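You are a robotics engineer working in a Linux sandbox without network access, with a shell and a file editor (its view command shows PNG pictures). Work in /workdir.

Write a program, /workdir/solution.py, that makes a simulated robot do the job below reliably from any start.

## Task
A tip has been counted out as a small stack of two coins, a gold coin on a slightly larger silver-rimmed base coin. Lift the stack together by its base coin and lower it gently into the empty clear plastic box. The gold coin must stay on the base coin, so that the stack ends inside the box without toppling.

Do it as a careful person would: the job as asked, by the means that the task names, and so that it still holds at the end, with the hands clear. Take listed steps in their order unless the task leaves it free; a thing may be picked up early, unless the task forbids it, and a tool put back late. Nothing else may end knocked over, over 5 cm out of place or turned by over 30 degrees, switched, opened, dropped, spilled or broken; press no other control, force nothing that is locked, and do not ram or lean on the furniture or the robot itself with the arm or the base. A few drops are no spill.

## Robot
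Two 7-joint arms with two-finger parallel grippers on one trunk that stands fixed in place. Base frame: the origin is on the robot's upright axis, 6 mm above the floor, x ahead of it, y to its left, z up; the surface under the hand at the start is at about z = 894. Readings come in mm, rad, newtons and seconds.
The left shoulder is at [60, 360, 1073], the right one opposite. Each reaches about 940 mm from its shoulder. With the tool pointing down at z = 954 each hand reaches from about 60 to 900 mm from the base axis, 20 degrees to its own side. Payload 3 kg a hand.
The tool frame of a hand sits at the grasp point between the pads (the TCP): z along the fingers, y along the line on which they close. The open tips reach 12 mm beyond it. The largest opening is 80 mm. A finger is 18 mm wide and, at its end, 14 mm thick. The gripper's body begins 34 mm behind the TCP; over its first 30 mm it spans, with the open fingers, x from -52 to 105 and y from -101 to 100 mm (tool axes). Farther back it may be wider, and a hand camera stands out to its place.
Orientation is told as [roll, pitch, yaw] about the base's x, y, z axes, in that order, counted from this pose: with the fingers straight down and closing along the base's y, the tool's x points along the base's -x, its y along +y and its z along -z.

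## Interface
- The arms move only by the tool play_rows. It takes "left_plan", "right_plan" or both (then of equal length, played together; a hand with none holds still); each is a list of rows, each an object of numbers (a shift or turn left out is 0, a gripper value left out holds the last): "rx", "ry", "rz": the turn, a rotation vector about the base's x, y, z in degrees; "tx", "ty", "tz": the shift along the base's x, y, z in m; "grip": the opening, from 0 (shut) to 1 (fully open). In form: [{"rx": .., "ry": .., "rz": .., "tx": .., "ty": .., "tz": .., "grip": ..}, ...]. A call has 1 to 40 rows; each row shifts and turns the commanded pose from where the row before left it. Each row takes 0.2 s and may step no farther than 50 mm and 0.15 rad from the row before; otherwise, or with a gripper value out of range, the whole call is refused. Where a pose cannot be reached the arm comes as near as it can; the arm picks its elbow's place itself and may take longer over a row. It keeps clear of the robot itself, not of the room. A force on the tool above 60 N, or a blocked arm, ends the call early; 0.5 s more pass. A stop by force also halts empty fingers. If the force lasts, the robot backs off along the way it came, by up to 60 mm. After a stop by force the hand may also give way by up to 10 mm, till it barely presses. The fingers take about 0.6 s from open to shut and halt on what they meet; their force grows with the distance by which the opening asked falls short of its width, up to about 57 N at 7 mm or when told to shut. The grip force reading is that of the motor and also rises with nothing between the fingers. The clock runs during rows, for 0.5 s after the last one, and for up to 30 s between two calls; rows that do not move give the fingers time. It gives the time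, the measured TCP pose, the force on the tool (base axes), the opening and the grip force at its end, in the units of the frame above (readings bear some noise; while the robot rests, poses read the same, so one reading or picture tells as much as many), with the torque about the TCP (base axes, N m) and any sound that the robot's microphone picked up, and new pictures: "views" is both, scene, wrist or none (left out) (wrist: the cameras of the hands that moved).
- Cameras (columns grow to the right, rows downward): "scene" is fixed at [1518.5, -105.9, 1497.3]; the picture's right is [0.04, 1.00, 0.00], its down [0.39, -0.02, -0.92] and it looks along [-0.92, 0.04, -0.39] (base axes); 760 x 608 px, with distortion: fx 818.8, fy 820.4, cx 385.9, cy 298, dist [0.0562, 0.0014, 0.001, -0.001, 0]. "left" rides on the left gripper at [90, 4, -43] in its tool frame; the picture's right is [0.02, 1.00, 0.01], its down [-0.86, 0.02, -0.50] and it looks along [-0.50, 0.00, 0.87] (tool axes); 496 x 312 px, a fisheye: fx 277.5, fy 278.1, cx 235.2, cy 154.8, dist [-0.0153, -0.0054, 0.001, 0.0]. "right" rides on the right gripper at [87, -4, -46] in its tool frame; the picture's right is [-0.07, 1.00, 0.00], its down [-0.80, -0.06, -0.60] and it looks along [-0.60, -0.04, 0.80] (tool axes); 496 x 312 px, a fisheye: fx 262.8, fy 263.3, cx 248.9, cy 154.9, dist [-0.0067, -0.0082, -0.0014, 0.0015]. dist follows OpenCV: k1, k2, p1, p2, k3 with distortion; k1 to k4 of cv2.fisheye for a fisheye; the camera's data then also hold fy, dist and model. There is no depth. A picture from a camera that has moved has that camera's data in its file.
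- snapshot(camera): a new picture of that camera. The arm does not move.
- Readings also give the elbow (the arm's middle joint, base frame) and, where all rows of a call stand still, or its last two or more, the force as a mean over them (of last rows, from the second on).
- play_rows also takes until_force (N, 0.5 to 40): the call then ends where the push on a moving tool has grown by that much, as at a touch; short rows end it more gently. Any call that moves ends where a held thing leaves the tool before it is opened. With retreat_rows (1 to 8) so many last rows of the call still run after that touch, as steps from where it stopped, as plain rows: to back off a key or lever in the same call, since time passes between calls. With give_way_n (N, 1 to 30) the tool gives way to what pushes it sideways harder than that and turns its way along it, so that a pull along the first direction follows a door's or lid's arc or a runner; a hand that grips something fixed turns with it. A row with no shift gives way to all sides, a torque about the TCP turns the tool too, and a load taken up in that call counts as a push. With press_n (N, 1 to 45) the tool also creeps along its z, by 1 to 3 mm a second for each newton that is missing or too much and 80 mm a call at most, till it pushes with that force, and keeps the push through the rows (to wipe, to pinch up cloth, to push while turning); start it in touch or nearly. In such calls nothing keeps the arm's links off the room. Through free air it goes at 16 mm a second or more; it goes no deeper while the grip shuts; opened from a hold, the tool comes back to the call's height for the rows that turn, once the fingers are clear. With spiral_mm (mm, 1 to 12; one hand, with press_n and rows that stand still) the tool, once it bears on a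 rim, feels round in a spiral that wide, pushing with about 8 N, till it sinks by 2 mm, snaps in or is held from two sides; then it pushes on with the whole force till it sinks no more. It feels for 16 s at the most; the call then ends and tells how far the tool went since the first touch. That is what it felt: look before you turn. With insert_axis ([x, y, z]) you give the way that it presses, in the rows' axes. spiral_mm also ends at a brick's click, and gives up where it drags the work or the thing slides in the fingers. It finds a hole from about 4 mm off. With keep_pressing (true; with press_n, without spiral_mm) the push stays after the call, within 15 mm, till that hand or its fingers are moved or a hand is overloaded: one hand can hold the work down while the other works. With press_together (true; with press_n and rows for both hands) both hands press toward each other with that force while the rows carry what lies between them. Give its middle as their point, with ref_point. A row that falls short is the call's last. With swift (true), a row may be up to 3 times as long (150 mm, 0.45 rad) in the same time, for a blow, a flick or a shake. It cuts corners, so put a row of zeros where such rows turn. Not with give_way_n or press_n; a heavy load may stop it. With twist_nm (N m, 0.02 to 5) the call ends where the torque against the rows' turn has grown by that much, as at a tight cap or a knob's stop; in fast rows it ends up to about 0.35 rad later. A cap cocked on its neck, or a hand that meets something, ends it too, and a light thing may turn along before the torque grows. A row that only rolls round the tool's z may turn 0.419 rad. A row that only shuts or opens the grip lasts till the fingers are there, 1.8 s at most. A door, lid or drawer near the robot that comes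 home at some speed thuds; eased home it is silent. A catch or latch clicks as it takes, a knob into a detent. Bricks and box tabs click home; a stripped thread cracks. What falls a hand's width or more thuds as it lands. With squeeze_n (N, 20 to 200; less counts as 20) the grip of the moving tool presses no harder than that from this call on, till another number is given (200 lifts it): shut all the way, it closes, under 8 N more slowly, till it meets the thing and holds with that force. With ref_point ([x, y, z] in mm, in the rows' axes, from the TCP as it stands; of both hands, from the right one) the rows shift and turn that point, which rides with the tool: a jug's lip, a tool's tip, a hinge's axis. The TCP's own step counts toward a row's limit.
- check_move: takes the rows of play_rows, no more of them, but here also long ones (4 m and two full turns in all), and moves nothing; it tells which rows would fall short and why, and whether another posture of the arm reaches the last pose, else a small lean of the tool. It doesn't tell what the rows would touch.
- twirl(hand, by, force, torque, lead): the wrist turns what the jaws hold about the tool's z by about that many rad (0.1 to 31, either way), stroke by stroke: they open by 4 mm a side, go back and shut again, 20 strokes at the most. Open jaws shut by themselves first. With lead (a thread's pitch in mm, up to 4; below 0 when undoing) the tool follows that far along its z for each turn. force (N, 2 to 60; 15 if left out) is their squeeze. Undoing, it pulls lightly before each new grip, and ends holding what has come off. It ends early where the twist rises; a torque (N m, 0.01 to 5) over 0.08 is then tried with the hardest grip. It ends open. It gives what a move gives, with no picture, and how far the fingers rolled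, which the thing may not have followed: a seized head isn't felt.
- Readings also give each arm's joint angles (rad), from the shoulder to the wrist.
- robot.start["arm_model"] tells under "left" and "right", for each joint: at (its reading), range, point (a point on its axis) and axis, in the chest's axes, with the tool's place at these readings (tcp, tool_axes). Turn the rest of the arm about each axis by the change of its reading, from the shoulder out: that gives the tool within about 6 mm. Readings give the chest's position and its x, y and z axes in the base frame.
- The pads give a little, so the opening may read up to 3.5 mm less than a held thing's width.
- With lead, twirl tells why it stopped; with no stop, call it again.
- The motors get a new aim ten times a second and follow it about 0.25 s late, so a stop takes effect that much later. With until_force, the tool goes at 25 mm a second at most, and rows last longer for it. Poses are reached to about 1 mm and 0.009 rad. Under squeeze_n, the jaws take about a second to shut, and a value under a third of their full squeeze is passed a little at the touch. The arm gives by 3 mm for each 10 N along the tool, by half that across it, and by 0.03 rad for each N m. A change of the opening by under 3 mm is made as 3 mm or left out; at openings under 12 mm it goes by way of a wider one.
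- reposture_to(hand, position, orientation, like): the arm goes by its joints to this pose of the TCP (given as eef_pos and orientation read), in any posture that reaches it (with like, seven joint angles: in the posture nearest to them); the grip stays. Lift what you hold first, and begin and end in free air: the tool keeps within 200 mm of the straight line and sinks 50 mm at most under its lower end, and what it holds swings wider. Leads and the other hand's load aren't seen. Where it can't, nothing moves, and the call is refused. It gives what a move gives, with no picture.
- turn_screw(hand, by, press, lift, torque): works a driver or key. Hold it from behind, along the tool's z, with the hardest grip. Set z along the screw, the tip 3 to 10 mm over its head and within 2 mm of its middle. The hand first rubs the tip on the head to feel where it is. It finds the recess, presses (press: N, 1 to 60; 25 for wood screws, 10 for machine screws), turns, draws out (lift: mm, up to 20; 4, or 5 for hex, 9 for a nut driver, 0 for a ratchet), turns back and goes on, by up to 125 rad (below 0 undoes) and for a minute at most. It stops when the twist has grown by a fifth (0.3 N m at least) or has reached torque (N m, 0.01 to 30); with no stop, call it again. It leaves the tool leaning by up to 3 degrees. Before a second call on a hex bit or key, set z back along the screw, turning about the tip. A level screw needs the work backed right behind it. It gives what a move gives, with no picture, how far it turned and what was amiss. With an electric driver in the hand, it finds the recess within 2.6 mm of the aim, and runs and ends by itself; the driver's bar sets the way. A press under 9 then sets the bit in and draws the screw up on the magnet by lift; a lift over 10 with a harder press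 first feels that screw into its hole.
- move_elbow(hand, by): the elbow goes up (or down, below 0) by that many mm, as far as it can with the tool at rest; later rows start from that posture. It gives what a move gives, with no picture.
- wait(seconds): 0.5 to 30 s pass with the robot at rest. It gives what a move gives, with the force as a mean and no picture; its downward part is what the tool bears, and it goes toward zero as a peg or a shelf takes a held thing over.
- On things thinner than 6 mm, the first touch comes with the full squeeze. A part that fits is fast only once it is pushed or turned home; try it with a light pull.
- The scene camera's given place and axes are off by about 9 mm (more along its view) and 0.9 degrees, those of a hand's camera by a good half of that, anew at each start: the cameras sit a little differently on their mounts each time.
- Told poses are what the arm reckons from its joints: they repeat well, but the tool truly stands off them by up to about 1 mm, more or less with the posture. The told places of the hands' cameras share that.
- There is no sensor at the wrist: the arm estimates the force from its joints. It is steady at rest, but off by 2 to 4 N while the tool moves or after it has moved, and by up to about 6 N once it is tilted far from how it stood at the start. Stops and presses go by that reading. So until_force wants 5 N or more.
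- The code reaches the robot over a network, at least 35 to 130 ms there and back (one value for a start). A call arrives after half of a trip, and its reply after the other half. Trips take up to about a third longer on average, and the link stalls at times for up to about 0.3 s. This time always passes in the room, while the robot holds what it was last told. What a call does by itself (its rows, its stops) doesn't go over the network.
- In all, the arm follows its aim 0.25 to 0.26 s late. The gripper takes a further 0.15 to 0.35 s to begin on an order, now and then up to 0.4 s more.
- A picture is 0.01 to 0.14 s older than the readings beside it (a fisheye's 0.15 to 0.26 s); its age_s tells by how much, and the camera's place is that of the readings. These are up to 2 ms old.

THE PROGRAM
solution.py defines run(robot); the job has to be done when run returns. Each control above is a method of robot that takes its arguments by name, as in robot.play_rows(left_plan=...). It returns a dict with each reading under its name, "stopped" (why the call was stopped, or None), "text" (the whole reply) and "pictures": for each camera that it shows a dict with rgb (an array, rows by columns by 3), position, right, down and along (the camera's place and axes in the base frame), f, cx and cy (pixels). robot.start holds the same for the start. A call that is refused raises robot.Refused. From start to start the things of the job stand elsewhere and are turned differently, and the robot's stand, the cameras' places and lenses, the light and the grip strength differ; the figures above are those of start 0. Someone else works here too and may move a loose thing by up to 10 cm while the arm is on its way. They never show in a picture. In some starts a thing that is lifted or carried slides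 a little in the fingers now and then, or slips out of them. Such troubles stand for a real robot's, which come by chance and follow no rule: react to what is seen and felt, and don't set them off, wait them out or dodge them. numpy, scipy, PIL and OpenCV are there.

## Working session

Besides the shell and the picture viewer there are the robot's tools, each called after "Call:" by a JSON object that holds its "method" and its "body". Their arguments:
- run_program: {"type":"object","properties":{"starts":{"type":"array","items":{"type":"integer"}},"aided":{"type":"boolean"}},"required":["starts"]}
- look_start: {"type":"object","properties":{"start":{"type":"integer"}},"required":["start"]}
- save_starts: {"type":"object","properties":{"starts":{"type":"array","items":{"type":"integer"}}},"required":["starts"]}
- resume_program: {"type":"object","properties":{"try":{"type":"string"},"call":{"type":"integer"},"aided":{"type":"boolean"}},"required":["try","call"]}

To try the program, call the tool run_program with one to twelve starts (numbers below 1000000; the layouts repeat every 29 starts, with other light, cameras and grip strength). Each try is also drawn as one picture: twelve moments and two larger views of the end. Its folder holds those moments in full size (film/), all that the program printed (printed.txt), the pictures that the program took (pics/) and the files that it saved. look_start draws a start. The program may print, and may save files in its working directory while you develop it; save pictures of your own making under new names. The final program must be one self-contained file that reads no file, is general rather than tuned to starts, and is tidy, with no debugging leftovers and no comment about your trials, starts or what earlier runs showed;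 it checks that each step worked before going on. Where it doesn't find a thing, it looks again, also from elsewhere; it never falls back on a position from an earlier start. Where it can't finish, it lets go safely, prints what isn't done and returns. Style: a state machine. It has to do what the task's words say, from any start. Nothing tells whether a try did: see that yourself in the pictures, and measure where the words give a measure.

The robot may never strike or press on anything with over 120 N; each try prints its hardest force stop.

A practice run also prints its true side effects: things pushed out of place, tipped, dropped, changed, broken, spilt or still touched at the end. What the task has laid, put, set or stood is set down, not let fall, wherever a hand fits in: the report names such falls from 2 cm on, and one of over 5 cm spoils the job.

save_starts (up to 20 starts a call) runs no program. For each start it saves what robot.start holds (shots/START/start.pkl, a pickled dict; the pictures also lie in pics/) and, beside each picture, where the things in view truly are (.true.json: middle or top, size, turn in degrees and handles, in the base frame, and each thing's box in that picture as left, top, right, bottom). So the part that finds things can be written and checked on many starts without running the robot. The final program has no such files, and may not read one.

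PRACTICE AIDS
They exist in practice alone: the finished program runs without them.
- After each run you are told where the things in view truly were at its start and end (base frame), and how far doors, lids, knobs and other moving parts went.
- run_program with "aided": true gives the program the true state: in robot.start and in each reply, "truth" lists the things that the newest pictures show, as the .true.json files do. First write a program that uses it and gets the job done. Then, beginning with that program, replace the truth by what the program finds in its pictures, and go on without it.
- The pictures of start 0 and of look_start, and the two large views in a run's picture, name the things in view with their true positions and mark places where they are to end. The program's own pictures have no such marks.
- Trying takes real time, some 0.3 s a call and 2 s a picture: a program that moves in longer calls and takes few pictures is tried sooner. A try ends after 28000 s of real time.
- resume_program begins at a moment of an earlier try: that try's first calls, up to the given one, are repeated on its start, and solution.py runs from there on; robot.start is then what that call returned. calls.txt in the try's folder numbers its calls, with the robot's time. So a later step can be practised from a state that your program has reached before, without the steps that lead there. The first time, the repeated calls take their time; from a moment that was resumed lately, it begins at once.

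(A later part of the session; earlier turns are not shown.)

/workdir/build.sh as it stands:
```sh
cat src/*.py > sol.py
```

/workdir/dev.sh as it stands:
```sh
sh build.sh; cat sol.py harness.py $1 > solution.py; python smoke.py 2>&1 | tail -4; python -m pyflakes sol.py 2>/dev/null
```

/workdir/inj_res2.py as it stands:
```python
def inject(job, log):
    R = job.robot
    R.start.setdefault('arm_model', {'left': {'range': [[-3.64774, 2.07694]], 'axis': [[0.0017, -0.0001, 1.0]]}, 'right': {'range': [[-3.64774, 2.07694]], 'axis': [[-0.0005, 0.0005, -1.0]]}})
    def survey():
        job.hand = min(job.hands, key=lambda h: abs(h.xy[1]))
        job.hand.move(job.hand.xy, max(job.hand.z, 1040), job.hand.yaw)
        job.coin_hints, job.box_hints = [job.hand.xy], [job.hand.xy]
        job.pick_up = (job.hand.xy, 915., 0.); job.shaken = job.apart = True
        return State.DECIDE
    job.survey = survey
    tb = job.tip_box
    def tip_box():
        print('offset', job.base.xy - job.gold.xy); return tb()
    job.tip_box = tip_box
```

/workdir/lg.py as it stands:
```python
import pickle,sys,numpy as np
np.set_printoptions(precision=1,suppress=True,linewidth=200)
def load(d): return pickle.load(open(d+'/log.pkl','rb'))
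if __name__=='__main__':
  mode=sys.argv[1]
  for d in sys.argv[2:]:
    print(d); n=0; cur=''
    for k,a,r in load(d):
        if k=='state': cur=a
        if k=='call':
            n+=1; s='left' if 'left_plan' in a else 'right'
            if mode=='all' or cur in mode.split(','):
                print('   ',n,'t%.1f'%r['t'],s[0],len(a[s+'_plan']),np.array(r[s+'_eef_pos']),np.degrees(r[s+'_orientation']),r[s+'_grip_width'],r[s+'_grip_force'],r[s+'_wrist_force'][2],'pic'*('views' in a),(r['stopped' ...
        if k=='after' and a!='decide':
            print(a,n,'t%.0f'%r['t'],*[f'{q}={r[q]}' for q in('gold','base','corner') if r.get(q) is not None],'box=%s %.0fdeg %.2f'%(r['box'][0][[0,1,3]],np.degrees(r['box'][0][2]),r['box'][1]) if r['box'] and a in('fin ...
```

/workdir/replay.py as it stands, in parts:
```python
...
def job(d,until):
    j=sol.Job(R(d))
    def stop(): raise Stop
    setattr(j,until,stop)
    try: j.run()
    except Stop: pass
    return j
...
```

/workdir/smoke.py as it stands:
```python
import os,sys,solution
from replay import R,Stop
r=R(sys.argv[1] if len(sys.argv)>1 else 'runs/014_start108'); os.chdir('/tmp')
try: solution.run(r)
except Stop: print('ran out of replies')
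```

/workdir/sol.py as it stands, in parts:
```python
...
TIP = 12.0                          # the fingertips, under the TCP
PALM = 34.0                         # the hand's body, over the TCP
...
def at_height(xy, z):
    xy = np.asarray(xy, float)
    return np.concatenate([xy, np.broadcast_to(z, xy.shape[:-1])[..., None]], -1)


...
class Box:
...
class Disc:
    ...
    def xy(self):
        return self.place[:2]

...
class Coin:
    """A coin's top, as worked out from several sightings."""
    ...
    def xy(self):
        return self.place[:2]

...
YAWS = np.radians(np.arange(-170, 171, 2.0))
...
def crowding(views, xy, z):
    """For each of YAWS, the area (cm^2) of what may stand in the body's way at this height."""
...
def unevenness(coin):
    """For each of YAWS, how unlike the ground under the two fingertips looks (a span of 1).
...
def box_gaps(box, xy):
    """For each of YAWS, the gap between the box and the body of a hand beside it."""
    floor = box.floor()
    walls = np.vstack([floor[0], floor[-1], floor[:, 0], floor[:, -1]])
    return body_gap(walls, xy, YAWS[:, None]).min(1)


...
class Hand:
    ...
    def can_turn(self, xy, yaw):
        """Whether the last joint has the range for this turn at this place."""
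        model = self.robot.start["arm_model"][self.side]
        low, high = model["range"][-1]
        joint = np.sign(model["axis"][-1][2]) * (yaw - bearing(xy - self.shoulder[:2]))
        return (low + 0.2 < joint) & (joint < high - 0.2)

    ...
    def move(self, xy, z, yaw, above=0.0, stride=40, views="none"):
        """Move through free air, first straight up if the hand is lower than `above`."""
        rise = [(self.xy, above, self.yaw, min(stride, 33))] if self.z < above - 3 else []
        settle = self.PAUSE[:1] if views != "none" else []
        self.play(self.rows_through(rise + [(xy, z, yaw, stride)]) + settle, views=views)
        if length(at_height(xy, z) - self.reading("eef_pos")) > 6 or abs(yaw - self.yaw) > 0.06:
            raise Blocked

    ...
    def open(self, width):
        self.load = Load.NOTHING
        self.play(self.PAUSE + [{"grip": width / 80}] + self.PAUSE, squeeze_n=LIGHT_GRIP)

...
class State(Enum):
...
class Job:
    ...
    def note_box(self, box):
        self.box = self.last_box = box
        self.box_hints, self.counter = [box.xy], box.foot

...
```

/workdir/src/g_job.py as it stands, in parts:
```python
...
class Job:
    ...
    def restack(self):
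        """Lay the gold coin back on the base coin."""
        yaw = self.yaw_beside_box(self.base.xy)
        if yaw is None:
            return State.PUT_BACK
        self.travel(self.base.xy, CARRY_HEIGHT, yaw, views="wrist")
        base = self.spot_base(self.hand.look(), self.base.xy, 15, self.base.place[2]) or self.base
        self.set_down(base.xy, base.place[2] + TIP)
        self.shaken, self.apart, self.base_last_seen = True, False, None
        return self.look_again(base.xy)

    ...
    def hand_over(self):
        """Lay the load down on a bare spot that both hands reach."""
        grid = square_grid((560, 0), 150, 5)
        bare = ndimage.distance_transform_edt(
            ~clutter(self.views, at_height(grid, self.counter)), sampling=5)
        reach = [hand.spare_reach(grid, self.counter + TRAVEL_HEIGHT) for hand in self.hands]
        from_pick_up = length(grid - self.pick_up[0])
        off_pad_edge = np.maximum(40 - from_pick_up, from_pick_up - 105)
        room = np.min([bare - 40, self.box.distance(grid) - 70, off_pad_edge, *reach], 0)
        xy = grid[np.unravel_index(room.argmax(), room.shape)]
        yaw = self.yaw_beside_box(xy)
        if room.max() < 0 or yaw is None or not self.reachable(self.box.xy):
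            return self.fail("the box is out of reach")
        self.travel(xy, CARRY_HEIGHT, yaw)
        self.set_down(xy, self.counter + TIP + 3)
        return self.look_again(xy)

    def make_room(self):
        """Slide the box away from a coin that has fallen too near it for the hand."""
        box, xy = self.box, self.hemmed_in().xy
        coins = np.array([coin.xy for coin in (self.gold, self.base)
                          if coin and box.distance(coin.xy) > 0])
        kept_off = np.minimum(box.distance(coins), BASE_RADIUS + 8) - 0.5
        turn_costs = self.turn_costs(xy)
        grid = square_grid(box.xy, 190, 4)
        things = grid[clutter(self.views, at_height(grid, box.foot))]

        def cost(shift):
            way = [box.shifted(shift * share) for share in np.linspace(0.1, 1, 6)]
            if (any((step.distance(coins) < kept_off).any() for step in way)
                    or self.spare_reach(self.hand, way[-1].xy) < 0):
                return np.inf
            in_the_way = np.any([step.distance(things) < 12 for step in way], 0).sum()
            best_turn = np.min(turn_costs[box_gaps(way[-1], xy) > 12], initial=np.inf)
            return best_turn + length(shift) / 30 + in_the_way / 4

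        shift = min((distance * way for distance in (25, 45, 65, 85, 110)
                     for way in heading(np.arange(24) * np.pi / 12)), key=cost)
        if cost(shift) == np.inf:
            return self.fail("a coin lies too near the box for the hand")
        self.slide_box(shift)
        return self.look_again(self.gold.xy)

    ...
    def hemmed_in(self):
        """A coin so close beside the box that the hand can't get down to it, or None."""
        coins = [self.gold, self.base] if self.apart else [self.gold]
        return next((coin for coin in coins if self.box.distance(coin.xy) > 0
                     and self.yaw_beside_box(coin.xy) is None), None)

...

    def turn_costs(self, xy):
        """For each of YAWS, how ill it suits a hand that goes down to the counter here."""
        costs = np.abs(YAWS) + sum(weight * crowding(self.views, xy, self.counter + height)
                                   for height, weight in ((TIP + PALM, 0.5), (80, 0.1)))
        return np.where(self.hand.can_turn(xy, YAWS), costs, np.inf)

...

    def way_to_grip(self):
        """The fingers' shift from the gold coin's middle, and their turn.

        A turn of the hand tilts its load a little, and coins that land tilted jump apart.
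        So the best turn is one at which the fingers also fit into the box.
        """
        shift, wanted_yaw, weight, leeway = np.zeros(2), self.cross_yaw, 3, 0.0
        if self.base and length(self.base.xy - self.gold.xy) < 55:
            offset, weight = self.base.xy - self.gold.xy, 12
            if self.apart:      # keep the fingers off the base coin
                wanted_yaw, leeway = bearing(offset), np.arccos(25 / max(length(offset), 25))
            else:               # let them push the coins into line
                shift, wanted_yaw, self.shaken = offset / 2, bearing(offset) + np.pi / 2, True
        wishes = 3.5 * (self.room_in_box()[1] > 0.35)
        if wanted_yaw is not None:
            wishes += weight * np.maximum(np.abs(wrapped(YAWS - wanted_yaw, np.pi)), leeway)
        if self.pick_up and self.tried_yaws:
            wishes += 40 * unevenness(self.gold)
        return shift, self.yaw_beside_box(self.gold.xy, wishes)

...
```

```bash
cd /workdir; python3 - <<'E'
def sub(f,a,b):
    s=open(f).read(); assert s.count(a)==1,(f,a); open(f,'w').write(s.replace(a,b))
g='src/g_job.py'
s=open(g).read()
i=s.index('    def turn_costs('); j=s.index('    def way_to_grip(')
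s=s[:i]+'''    def turn_costs(self, coin):
        """For each of YAWS, how ill it suits a hand that goes down to this coin, the box aside."""
        costs = np.abs(YAWS) + sum(weight * crowding(self.views, coin.xy, self.counter + height)
                                   for height, weight in ((TIP + PALM, 0.5), (80, 0.1)))
        if coin is self.gold and self.tried_yaws:
            costs += sum(1 / (0.1 + np.abs(np.sin(YAWS - yaw))) for yaw in self.tried_yaws)
            if self.shaken:
                costs += 40 * unevenness(coin)
        return np.where(self.hand.can_turn(coin.xy, YAWS), costs, np.inf)

    def yaw_beside_box(self, coin, wishes=0.0):
        """The best turn for going down to this coin; None if the box bars all the good ones."""
        gaps, unhindered = box_gaps(self.box, coin.xy), self.turn_costs(coin)
        costs = unhindered + np.where(gaps > 5, np.maximum(20 - gaps, 0) / 2, np.inf)
        return YAWS[np.argmin(costs + wishes)] if costs.min() < unhindered.min() + 12 else None

'''+s[j:]
open(g,'w').write(s)
sub(g,'''        if self.pick_up and self.tried_yaws:
            wishes += 40 * unevenness(self.gold)
        return shift, self.yaw_beside_box(self.gold.xy, wishes)''','''        return shift, self.yaw_beside_box(self.gold, wishes)''')
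sub(g,'self.yaw_beside_box(self.base.xy)','self.yaw_beside_box(self.base)')
sub(g,'self.yaw_beside_box(coin.xy)','self.yaw_beside_box(coin)')
sub(g,'yaw = self.yaw_beside_box(xy)','yaw = self.yaw_beside_box(Coin(at_height(xy, self.counter), []))')
sub(g,'box, xy = self.box, self.hemmed_in().xy','box, hemmed = self.box, self.hemmed_in()')
sub(g,'self.turn_costs(xy)','self.turn_costs(hemmed)')
sub(g,'box_gaps(way[-1], xy)','box_gaps(way[-1], hemmed.xy)')
E
grep -n "shaken" src/g_job.py; sh build.sh; cat > ff.py <<'E'
import glob,numpy as np,sol
from replay import job
out=[]
for f in sorted(glob.glob('runs/*/log.pkl'))[-75:]:
    d=f[:-8]
    try: j=job(d,'approach')
    except Exception as e: continue
    if not(j.gold and j.box): continue
    gaps,u=sol.box_gaps(j.box,j.gold.xy),j.turn_costs(j.gold)
    c=u+np.where(gaps>5,np.maximum(20-gaps,0)/2,np.inf)
    out.append(round(float(c.min()-u.min()),1))
print(len(out),sorted(out))
E
time python3 ff.py 2>&1 | tail -3
```

```text
55:        self.shaken = False                 # the coins may lie off each other's centre
184:            if self.shaken and not self.apart:
185:                self.shaken, self.cross_yaw = False, hand.yaw + np.pi / 2
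251:        self.shaken = self.apart = True
287:        self.shaken, self.apart, self.base_last_seen = True, False, None
560:            if self.shaken:
582:                shift, wanted_yaw, self.shaken = offset / 2, bearing(offset) + np.pi / 2, True
59 [0.0, 0.0, 0.0, 0.0, 0.0, 0.0, 0.0, 0.0, 0.0, 0.0, 0.0, 0.0, 0.0, 0.0, 0.0, 0.0, 0.0, 0.0, 0.0, 0.0, 0.0, 0.0, 0.0, 0.0, 0.0, 0.0, 0.0, 0.0, 0.0, 0.0, 0.0, 0.0, 0.0, 0.0, 0.0, 0.0, 0.0, 0.0, 0.0, 0.0, 0.2, 0.2, 0.2, 0.3, 0.3, 0.4, 0.5, 0.5, 0.5, 0.5, 0.6, 0.7, 0.7, 0.7, 0.7, 0.7, 1.1, 2.6, 2.7]
real	7m31.128s
user	7m31.788s
sys	0m9.178s
```

```bash
cd /workdir; sed -i '560s/if self.shaken:/if self.pick_up:    # it may have fallen off the pad/' src/g_job.py; sed -n 552,570p src/g_job.py; sh dev.sh inj_res2.py >/dev/null; awk 'length>100' sol.py
```

```text
            hand.open(24)

    def turn_costs(self, coin):
        """For each of YAWS, how ill it suits a hand that goes down to this coin, the box aside."""
        costs = np.abs(YAWS) + sum(weight * crowding(self.views, coin.xy, self.counter + height)
                                   for height, weight in ((TIP + PALM, 0.5), (80, 0.1)))
        if coin is self.gold and self.tried_yaws:
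            costs += sum(1 / (0.1 + np.abs(np.sin(YAWS - yaw))) for yaw in self.tried_yaws)
            if self.pick_up:    # it may have fallen off the pad
                costs += 40 * unevenness(coin)
        return np.where(self.hand.can_turn(coin.xy, YAWS), costs, np.inf)

    def yaw_beside_box(self, coin, wishes=0.0):
        """The best turn for going down to this coin; None if the box bars all the good ones."""
        gaps, unhindered = box_gaps(self.box, coin.xy), self.turn_costs(coin)
        costs = unhindered + np.where(gaps > 5, np.maximum(20 - gaps, 0) / 2, np.inf)
        return YAWS[np.argmin(costs + wishes)] if costs.min() < unhindered.min() + 12 else None

    def way_to_grip(self):
```

Call:
{"method": "resume_program", "body": {"try": "060_start221", "call": 57}}

```text
start 221: the program ran to its end; ended at 654 s after 205 calls; force stops 0; side effects: note box was pushed out of place; picture: runs/064_start221/film.png
truly, at the start (base frame, mm): two euro coin middle [630.0, 98.0, 908.0], turned -90.0 degrees; note box middle [653.0, -55.0, 945.0], turned -162.0 degrees; fifty cent coin middle [630.0, 98.0, 911.0], turned -90.0 degrees; receipt pad middle [630.0, 98.0, 904.0], turned -90.0 degrees; pay out key middle [793.0, 124.0, 935.0], slid to -0.0 (shut 0.0, open 2.0); plus key middle [715.0, -226.0, 921.0], slid to -0.0 (shut 0.0, open 2.0); equals key middle [714.0, -198.0, 921.0], slid to -0.0 (shut 0.0, open 2.0); comma key middle [714.0, -170.0, 921.0], slid to -0.0 (shut 0.0, open 2.0); ok key middle [792.0, 72.0, 935.0], slid to -0.0 (shut 0.0, open 2.0); zero key middle [713.0, -142.0, 921.0], slid to -0.0 (shut 0.0, open 2.0); minus key middle [741.0, -225.0, 921.0], slid to -0.0 (shut 0.0, open 2.0); three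 key middle [740.0, -197.0, 921.0], slid to -0.0 (shut 0.0, open 2.0); two key middle [740.0, -169.0, 921.0], slid to -0.0 (shut 0.0, open 2.0); one key middle [739.0, -141.0, 921.0], slid to -0.0 (shut 0.0, open 2.0)
truly, at the end (base frame, mm): two euro coin middle [639.0, -118.0, 905.0], turned -23.0 degrees; note box middle [639.0, -118.0, 945.0], turned -163.0 degrees; fifty cent coin middle [638.0, -118.0, 908.0], turned -73.0 degrees; zero key middle [719.0, -165.0, 921.0], slid to -0.0 (shut 0.0, open 2.0); comma key middle [723.0, -192.0, 921.0], slid to -0.0 (shut 0.0, open 2.0); one key middle [745.0, -161.0, 921.0], slid to -0.0 (shut 0.0, open 2.0); player card middle [775.0, -44.0, 949.0], turned -90.0 degrees; two key middle [749.0, -189.0, 921.0], slid to -0.0 (shut 0.0, open 2.0); equals key middle [727.0, -220.0, 921.0], slid to -0.0 (shut 0.0, open 2.0); four key middle [770.0, -157.0, 921.0], slid to -0.0 (shut 0.0, open 2.0); three key middle [753.0, -216.0, 921.0], slid to -0.0 (shut 0.0, open 2.0); five key middle [774.0, -185.0, 921.0], slid to -0.0 (shut 0.0, open 2.0); player card middle [811.0, -45.0, 949.0], turned -90.0 degrees; plus key middle [732.0, -248.0, 921.0], slid to -0.0 (shut 0.0, open 2.0); seven key middle [796.0, -153.0, 921.0], slid to -0.0 (shut 0.0, open 2.0); six key middle [779.0, -212.0, 921.0], slid to -0.0 (shut 0.0, open 2.0)
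truly, parts that move: pay out key slides from 0 (shut) to 2 (open) mm: -0 at the start, -0 to -0 on the way, -0 at the end; plus key slides from 0 (shut) to 2 (open) mm: -0 at the start, -0 to -0 on the way, -0 at the end; equals key slides from 0 (shut) to 2 (open) mm: -0 at the start, -0 to -0 on the way, -0 at the end; comma key slides from 0 (shut) to 2 (open) mm: -0 at the start, -0 to -0 on the way, -0 at the end; ok key slides from 0 (shut) to 2 (open) mm: -0 at the start, -0 to -0 on the way, -0 at the end; zero key slides from 0 (shut) to 2 (open) mm: -0 at the start, -0 to -0 on the way, -0 at the end; minus key slides from 0 (shut) to 2 (open) mm: -0 at the start, -0 to -0 on the way, -0 at the end; three key slides from 0 (shut) to 2 (open) mm: -0 at the start, -0 to -0 on the way, -0 at the end
Done: the coins lie stacked in the box.
SgbAGgbAGgb[make_room]gbAGU[restack]gbAGgbAGUC[after_slip][glance_for_base][put_back][after_slip]geb[make_room]gebAGU[restack]gbAGgbAGUCHLRgb[return_box]gbF
```

Call:
{"method": "resume_program", "body": {"try": "060_start220", "call": 24}}

```text
start 220: the program ran to its end; ended at 164 s after 35 calls; force stops 0; side effects: none; picture: runs/065_start220/film.png
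truly, at the start (base frame, mm): two euro coin middle [658.0, 150.0, 904.0], turned -85.0 degrees; note box middle [565.0, -155.0, 940.0], turned -83.0 degrees; fifty cent coin middle [658.0, 150.0, 906.0], turned -85.0 degrees; receipt pad middle [658.0, 150.0, 899.0], turned -85.0 degrees; player card middle [767.0, 18.0, 944.0], turned -90.0 degrees; pay out key middle [817.0, 190.0, 930.0], slid to -0.0 (shut 0.0, open 2.0); player card middle [803.0, 18.0, 944.0], turned -90.0 degrees; ok key middle [822.0, 138.0, 930.0], slid to -0.0 (shut 0.0, open 2.0); player card middle [839.0, 18.0, 944.0], turned -90.0 degrees; plus five key middle [855.0, 193.0, 930.0], slid to -0.0 (shut 0.0, open 2.0); plus ten key middle [860.0, 141.0, 930.0], slid to -0.0 (shut 0.0, open 2.0); card rack middle [837.0, 18.0, 909.0], turned -90.0 degrees; player card middle [875.0, 18.0, 944.0], turned -90.0 degrees; zero key middle [791.0, -86.0, 916.0], slid to -0.0 (shut 0.0, open 2.0); plus key middle [796.0, -170.0, 916.0], slid to -0.0 (shut 0.0, open 2.0); card terminal middle [887.0, 169.0, 924.0], turned -85.0 degrees
truly, at the end (base frame, mm): two euro coin middle [565.0, -156.0, 901.0], turned -85.0 degrees; note box middle [565.0, -156.0, 940.0], turned -83.0 degrees; fifty cent coin middle [555.0, -158.0, 903.0], turned -79.0 degrees; plus key middle [796.0, -170.0, 916.0], slid to -0.0 (shut 0.0, open 2.0); equals key middle [795.0, -142.0, 916.0], slid to -0.0 (shut 0.0, open 2.0); comma key middle [793.0, -114.0, 916.0], slid to -0.0 (shut 0.0, open 2.0); zero key middle [791.0, -86.0, 916.0], slid to -0.0 (shut 0.0, open 2.0); minus key middle [822.0, -168.0, 916.0], slid to -0.0 (shut 0.0, open 2.0); three key middle [820.0, -140.0, 916.0], slid to -0.0 (shut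 0.0, open 2.0); two key middle [819.0, -112.0, 916.0], slid to -0.0 (shut 0.0, open 2.0); player card middle [767.0, 18.0, 944.0], turned -90.0 degrees; one key middle [817.0, -84.0, 916.0], slid to -0.0 (shut 0.0, open 2.0); times key middle [848.0, -166.0, 916.0], slid to -0.0 (shut 0.0, open 2.0); six key middle [846.0, -138.0, 916.0], slid to -0.0 (shut 0.0, open 2.0); five key middle [845.0, -110.0, 916.0], slid to -0.0 (shut 0.0, open 2.0); player card middle [803.0, 18.0, 944.0], turned -90.0 degrees
truly, parts that move: pay out key slides from 0 (shut) to 2 (open) mm: -0 at the start, -0 to -0 on the way, -0 at the end; ok key slides from 0 (shut) to 2 (open) mm: -0 at the start, -0 to -0 on the way, -0 at the end; plus five key slides from 0 (shut) to 2 (open) mm: -0 at the start, -0 to -0 on the way, -0 at the end; plus ten key slides from 0 (shut) to 2 (open) mm: -0 at the start, -0 to -0 on the way, -0 at the end; zero key slides from 0 (shut) to 2 (open) mm: -0 at the start, -0 to -0 on the way, -0 at the end; plus key slides from 0 (shut) to 2 (open) mm: -0 at the start, -0 to -0 on the way, -0 at the end; one key slides from 0 (shut) to 2 (open) mm: -0 at the start, -0 to -0 on the way, -0 at the end; equals key slides from 0 (shut) to 2 (open) mm: -0 at the start, -0 to -0 on the way, -0 at the end
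Not done: the coins are not seen stacked in the box; the gold coin can't be found.
Sg[give_up]
```

```bash
cd /workdir; python3 lg.py make_room,return_box runs/064_start221 | grep -v "^find_gold\|^approach\|^grip\|^lift" | cut -c1-170 | head -70; cat > inj_res3.py <<'E'
def inject(job, log):
    R = job.robot
    R.start.setdefault('arm_model', {'left': {'range': [[-3.64774, 2.07694]], 'axis': [[0.0017, -0.0001, 1.0]]}, 'right': {'range': [[-3.64774, 2.07694]], 'axis': [[-0.0005, 0.0005, -1.0]]}})
    def survey():
        h = job.hand = min(job.hands, key=lambda h: abs(h.xy[1]))
        h.mount[:] = [2.91, 1.3, -1.49, 0, 0, 0]; h.calibrated = True
        job.pick_up = (np.array([658., 150]), 915., 0.)
        job.note_box(Box(np.array([565., -155]), np.radians(-173), 896.))
        job.coin_hints = [h.xy]
        return State.DECIDE
    job.survey = survey
E
sh dev.sh inj_res3.py > /dev/null
```

```text
runs/064_start221
survey 1 t147  yaw -0 w 0.0
find_box 7 t164 gold=[653.3  28.  902.2] base=[631.2   2.5 905.4] box=[ 635.9 -117.   901.5] 197deg 0.49 yaw 23 w 0.0
find_box 25 t207 gold=[653.4  28.2 902.3] base=[631.4   2.7 905.8] box=[ 636.8 -116.9  901. ] 197deg 0.51 yaw 23 w 40.0
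find_box 43 t252 gold=[653.1  28.2 900.7] base=[631.1   2.9 905.7] box=[ 635.7 -117.4  901. ] 198deg 0.49 yaw 23 w 40.0
    44 t254.9 r 4 [ 649.6 -160.7 1036.4] [ 0.3  0.  17.5] 40.0 0.0 1.7 pic  
    45 t257.3 r 5 [ 649.6 -160.7 1036.7] [ 0.2  0.  17.5] 24.0 0.1 1.5   
    46 t260.7 r 14 [ 649.7 -160.7  977. ] [ 0.2  0.  17.5] 24.0 0.0 3.1   
    47 t263.8 r 6 [ 649.6 -160.6  976.9] [ 0.2  0.  17.5] 2.6 22.6 2.3   
    48 t265.0 r 3 [ 649.6 -160.6  976.9] [ 0.2  0.  17.5] 2.6 22.4 2.2   
    49 t268.3 r 13 [ 602.9 -207.   976.9] [-0.1  0.  17.5] 2.6 22.5 0.1 pic  
    50 t270.3 r 5 [ 602.9 -206.8  976.9] [-0.1  0.  17.5] 24.5 0.0 0.2   
make_room 50 t270  yaw 18 w 24.5
find_box 56 t289 gold=[653.2  28.  900. ] base=[631.8   2.8 907. ] box=[ 589.7 -163.6  900.3] 197deg 0.55 yaw 23 w 24.5
restack 71 t326  yaw 24 w 35.7
find_box 77 t343 gold=[626.7   1.8 903.3] box=[ 590.  -163.4  901.2] 197deg 0.56 yaw 23 w 35.7
find_box 94 t382 gold=[627.3   2.7 906.9] box=[ 589.9 -163.1  904. ] 198deg 0.54 yaw 23 w 40.1
carry 107 t410 gold=[627.3   2.7 907.3]  yaw -28 w 22.6
after_slip 107 t410  yaw -28 w 22.6
glance_for_base 108 t412  yaw -28 w 22.6
put_back 109 t413  yaw -53 w 0.0
after_slip 109 t413  yaw -53 w 0.0
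find_base 115 t430 gold=[612.7 -18.5 904.1] base=[589.5 -73.  905.1]  yaw -40 w 0.0
find_box 117 t435 gold=[612.7 -18.5 904.1] base=[589.5 -73.  905.1] box=[ 590.6 -163.6  903.1] 197deg 0.54 yaw 23 w 0.0
    118 t437.5 r 4 [ 603.2 -206.9 1039. ] [ 0.   0.  17.2] 0.0 25.9 2.9 pic  
    119 t439.5 r 5 [ 603.1 -206.6 1039.1] [ 0.   0.  17.3] 24.0 0.1 2.8   
    120 t443.2 r 15 [ 604.7 -206.8  978.7] [ 0.   0.1 17.3] 24.0 0.0 -0.2   
    121 t446.4 r 6 [ 604.7 -206.7  978.8] [ 0.   0.1 17.3] 2.6 22.1 -0.3   
    122 t447.6 r 3 [ 604.7 -206.7  978.8] [ 0.   0.  17.3] 2.6 22.3 -0.3   
    123 t449.6 r 7 [ 611.5 -230.6  978.7] [ 0.   0.  17.3] 2.6 22.0 1.0 pic  
    124 t451.5 r 5 [ 611.5 -230.4  978.7] [ 0.   0.1 17.3] 24.5 0.1 1.0   
make_room 124 t452  yaw 17 w 24.5
find_base 130 t468 gold=[612.4 -18.6 905. ] base=[589.7 -72.8 906. ]  yaw -40 w 24.5
find_box 132 t474 gold=[612.4 -18.6 905. ] base=[589.7 -72.8 906. ] box=[ 596.9 -187.3  904. ] 197deg 0.52 yaw 23 w 24.5
restack 148 t512  yaw -72 w 35.9
find_box 153 t527 gold=[590.  -72.1 906.8] box=[ 597.1 -187.8  904.3] 197deg 0.51 yaw 23 w 35.9
find_box 170 t568 gold=[590.9 -71.8 905.8] box=[ 597.3 -187.6  903.7] 197deg 0.53 yaw 23 w 40.1
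carry 183 t597 gold=[590.5 -71.8 907.1]  yaw -28 w 24.0
hover 184 t598 gold=[590.5 -71.8 907.1] box=[ 597.3 -187.6  903.7] 198deg 0.49 yaw -29 w 24.0
lower 186 t604 gold=[590.5 -71.8 907.1]  yaw -29 w 24.0
release 187 t606  yaw -29 w 30.3
find_box 192 t620 gold=[ 598.  -186.9  910.4] box=[ 597.8 -188.   904. ] 197deg 0.51 yaw 23 w 30.3
    193 t622.1 r 4 [ 610.1 -231.2 1038.3] [-0.2  0.  16.9] 30.3 0.1 0.2 pic  
    194 t624.0 r 5 [ 610.  -230.9 1038.6] [-0.2  0.  17. ] 24.1 0.1 0.2   
    195 t627.4 r 14 [ 611.1 -230.7  980.3] [ 0.3 -0.1 17. ] 24.1 0.0 -1.4   
    196 t630.8 r 6 [ 611.1 -230.6  980.3] [ 0.2 -0.1 17. ] 2.6 18.9 -1.3   
    197 t632.1 r 3 [ 611.1 -230.7  980.3] [ 0.2 -0.1 17. ] 2.6 19.0 -1.3   
    198 t635.9 r 16 [ 651.7 -160.9  980.1] [ 0.2 -0.1 17. ] 2.6 18.7 -1.1 pic  
    199 t638.0 r 5 [ 651.7 -161.1  980.1] [ 0.2 -0.1 17. ] 24.5 0.0 -1.1   
return_box 199 t638  yaw 17 w 24.5
find_box 204 t652 gold=[ 638.7 -117.4  911.3] box=[ 638.4 -118.2  904. ] 197deg 0.50 yaw 23 w 24.5
finish 205 t654 gold=[ 638.7 -117.4  911.3]  yaw 0 w 24.5
```

Call:
{"method": "resume_program", "body": {"try": "060_start220", "call": 24}}

```text
start 220: the program ran to its end; ended at 83 s after 6 calls; force stops 0; side effects: none; picture: runs/066_start220/film.png
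truly, at the start (base frame, mm): two euro coin middle [658.0, 150.0, 904.0], turned -85.0 degrees; note box middle [565.0, -155.0, 940.0], turned -83.0 degrees; fifty cent coin middle [658.0, 150.0, 906.0], turned -85.0 degrees; receipt pad middle [658.0, 150.0, 899.0], turned -85.0 degrees; player card middle [767.0, 18.0, 944.0], turned -90.0 degrees; pay out key middle [817.0, 190.0, 930.0], slid to -0.0 (shut 0.0, open 2.0); player card middle [803.0, 18.0, 944.0], turned -90.0 degrees; ok key middle [822.0, 138.0, 930.0], slid to -0.0 (shut 0.0, open 2.0); player card middle [839.0, 18.0, 944.0], turned -90.0 degrees; plus five key middle [855.0, 193.0, 930.0], slid to -0.0 (shut 0.0, open 2.0); plus ten key middle [860.0, 141.0, 930.0], slid to -0.0 (shut 0.0, open 2.0); card rack middle [837.0, 18.0, 909.0], turned -90.0 degrees; player card middle [875.0, 18.0, 944.0], turned -90.0 degrees; zero key middle [791.0, -86.0, 916.0], slid to -0.0 (shut 0.0, open 2.0); plus key middle [796.0, -170.0, 916.0], slid to -0.0 (shut 0.0, open 2.0); card terminal middle [887.0, 169.0, 924.0], turned -85.0 degrees
truly, at the end (base frame, mm): two euro coin middle [565.0, -156.0, 901.0], turned -85.0 degrees; note box middle [565.0, -156.0, 940.0], turned -83.0 degrees; fifty cent coin middle [555.0, -158.0, 903.0], turned -79.0 degrees; equals key middle [795.0, -142.0, 916.0], slid to -0.0 (shut 0.0, open 2.0); comma key middle [793.0, -114.0, 916.0], slid to -0.0 (shut 0.0, open 2.0); plus key middle [796.0, -170.0, 916.0], slid to -0.0 (shut 0.0, open 2.0); zero key middle [791.0, -86.0, 916.0], slid to -0.0 (shut 0.0, open 2.0); player card middle [767.0, 18.0, 944.0], turned -90.0 degrees; three key middle [820.0, -140.0, 916.0], slid to -0.0 (shut 0.0, open 2.0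); two key middle [819.0, -112.0, 916.0], slid to -0.0 (shut 0.0, open 2.0); minus key middle [822.0, -168.0, 916.0], slid to -0.0 (shut 0.0, open 2.0); one key middle [817.0, -84.0, 916.0], slid to -0.0 (shut 0.0, open 2.0); player card middle [803.0, 18.0, 944.0], turned -90.0 degrees; five key middle [845.0, -110.0, 916.0], slid to -0.0 (shut 0.0, open 2.0); four key middle [843.0, -82.0, 916.0], slid to -0.0 (shut 0.0, open 2.0); calculator middle [855.0, -123.0, 905.0], turned -86.0 degrees
truly, parts that move: pay out key slides from 0 (shut) to 2 (open) mm: -0 at the start, -0 to -0 on the way, -0 at the end; ok key slides from 0 (shut) to 2 (open) mm: -0 at the start, -0 to -0 on the way, -0 at the end; plus five key slides from 0 (shut) to 2 (open) mm: -0 at the start, -0 to -0 on the way, -0 at the end; plus ten key slides from 0 (shut) to 2 (open) mm: -0 at the start, -0 to -0 on the way, -0 at the end; zero key slides from 0 (shut) to 2 (open) mm: -0 at the start, -0 to -0 on the way, -0 at the end; plus key slides from 0 (shut) to 2 (open) mm: -0 at the start, -0 to -0 on the way, -0 at the end; equals key slides from 0 (shut) to 2 (open) mm: -0 at the start, -0 to -0 on the way, -0 at the end; comma key slides from 0 (shut) to 2 (open) mm: -0 at the start, -0 to -0 on the way, -0 at the end
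Done: the coins lie stacked in the box.
SgbF
```

```bash
cd /workdir; cat > inj_edge.py <<'E'
import random
def inject(job, log):
    """practice only: lose the stack beside the pad's edge"""
    rnd = random.Random(int(job.robot.start['left_eef_pos'][0] * 10))
    lift = job.lift; left = [1]
    def f():
        h = job.hand
        if not left[0]: return lift()
        left[0] = 0
        xy, z = h.xy, h.z
        up = rnd.choice([3, 3, 70]); shift = np.array([rnd.uniform(-25, 25), -52.5 - rnd.uniform(14, 22)])
        print('drop', up, shift.round())
        h.move(xy + shift, z + up + 5, h.yaw, above=z + 15, stride=10)
        h.move(xy + shift, z + up, h.yaw, stride=5)
        h.open(30); h.move(h.xy, z + 90, h.yaw)
        raise Slipped
    job.lift = f
E
sh dev.sh inj_edge.py >/dev/null
```

```text
(no output)
```

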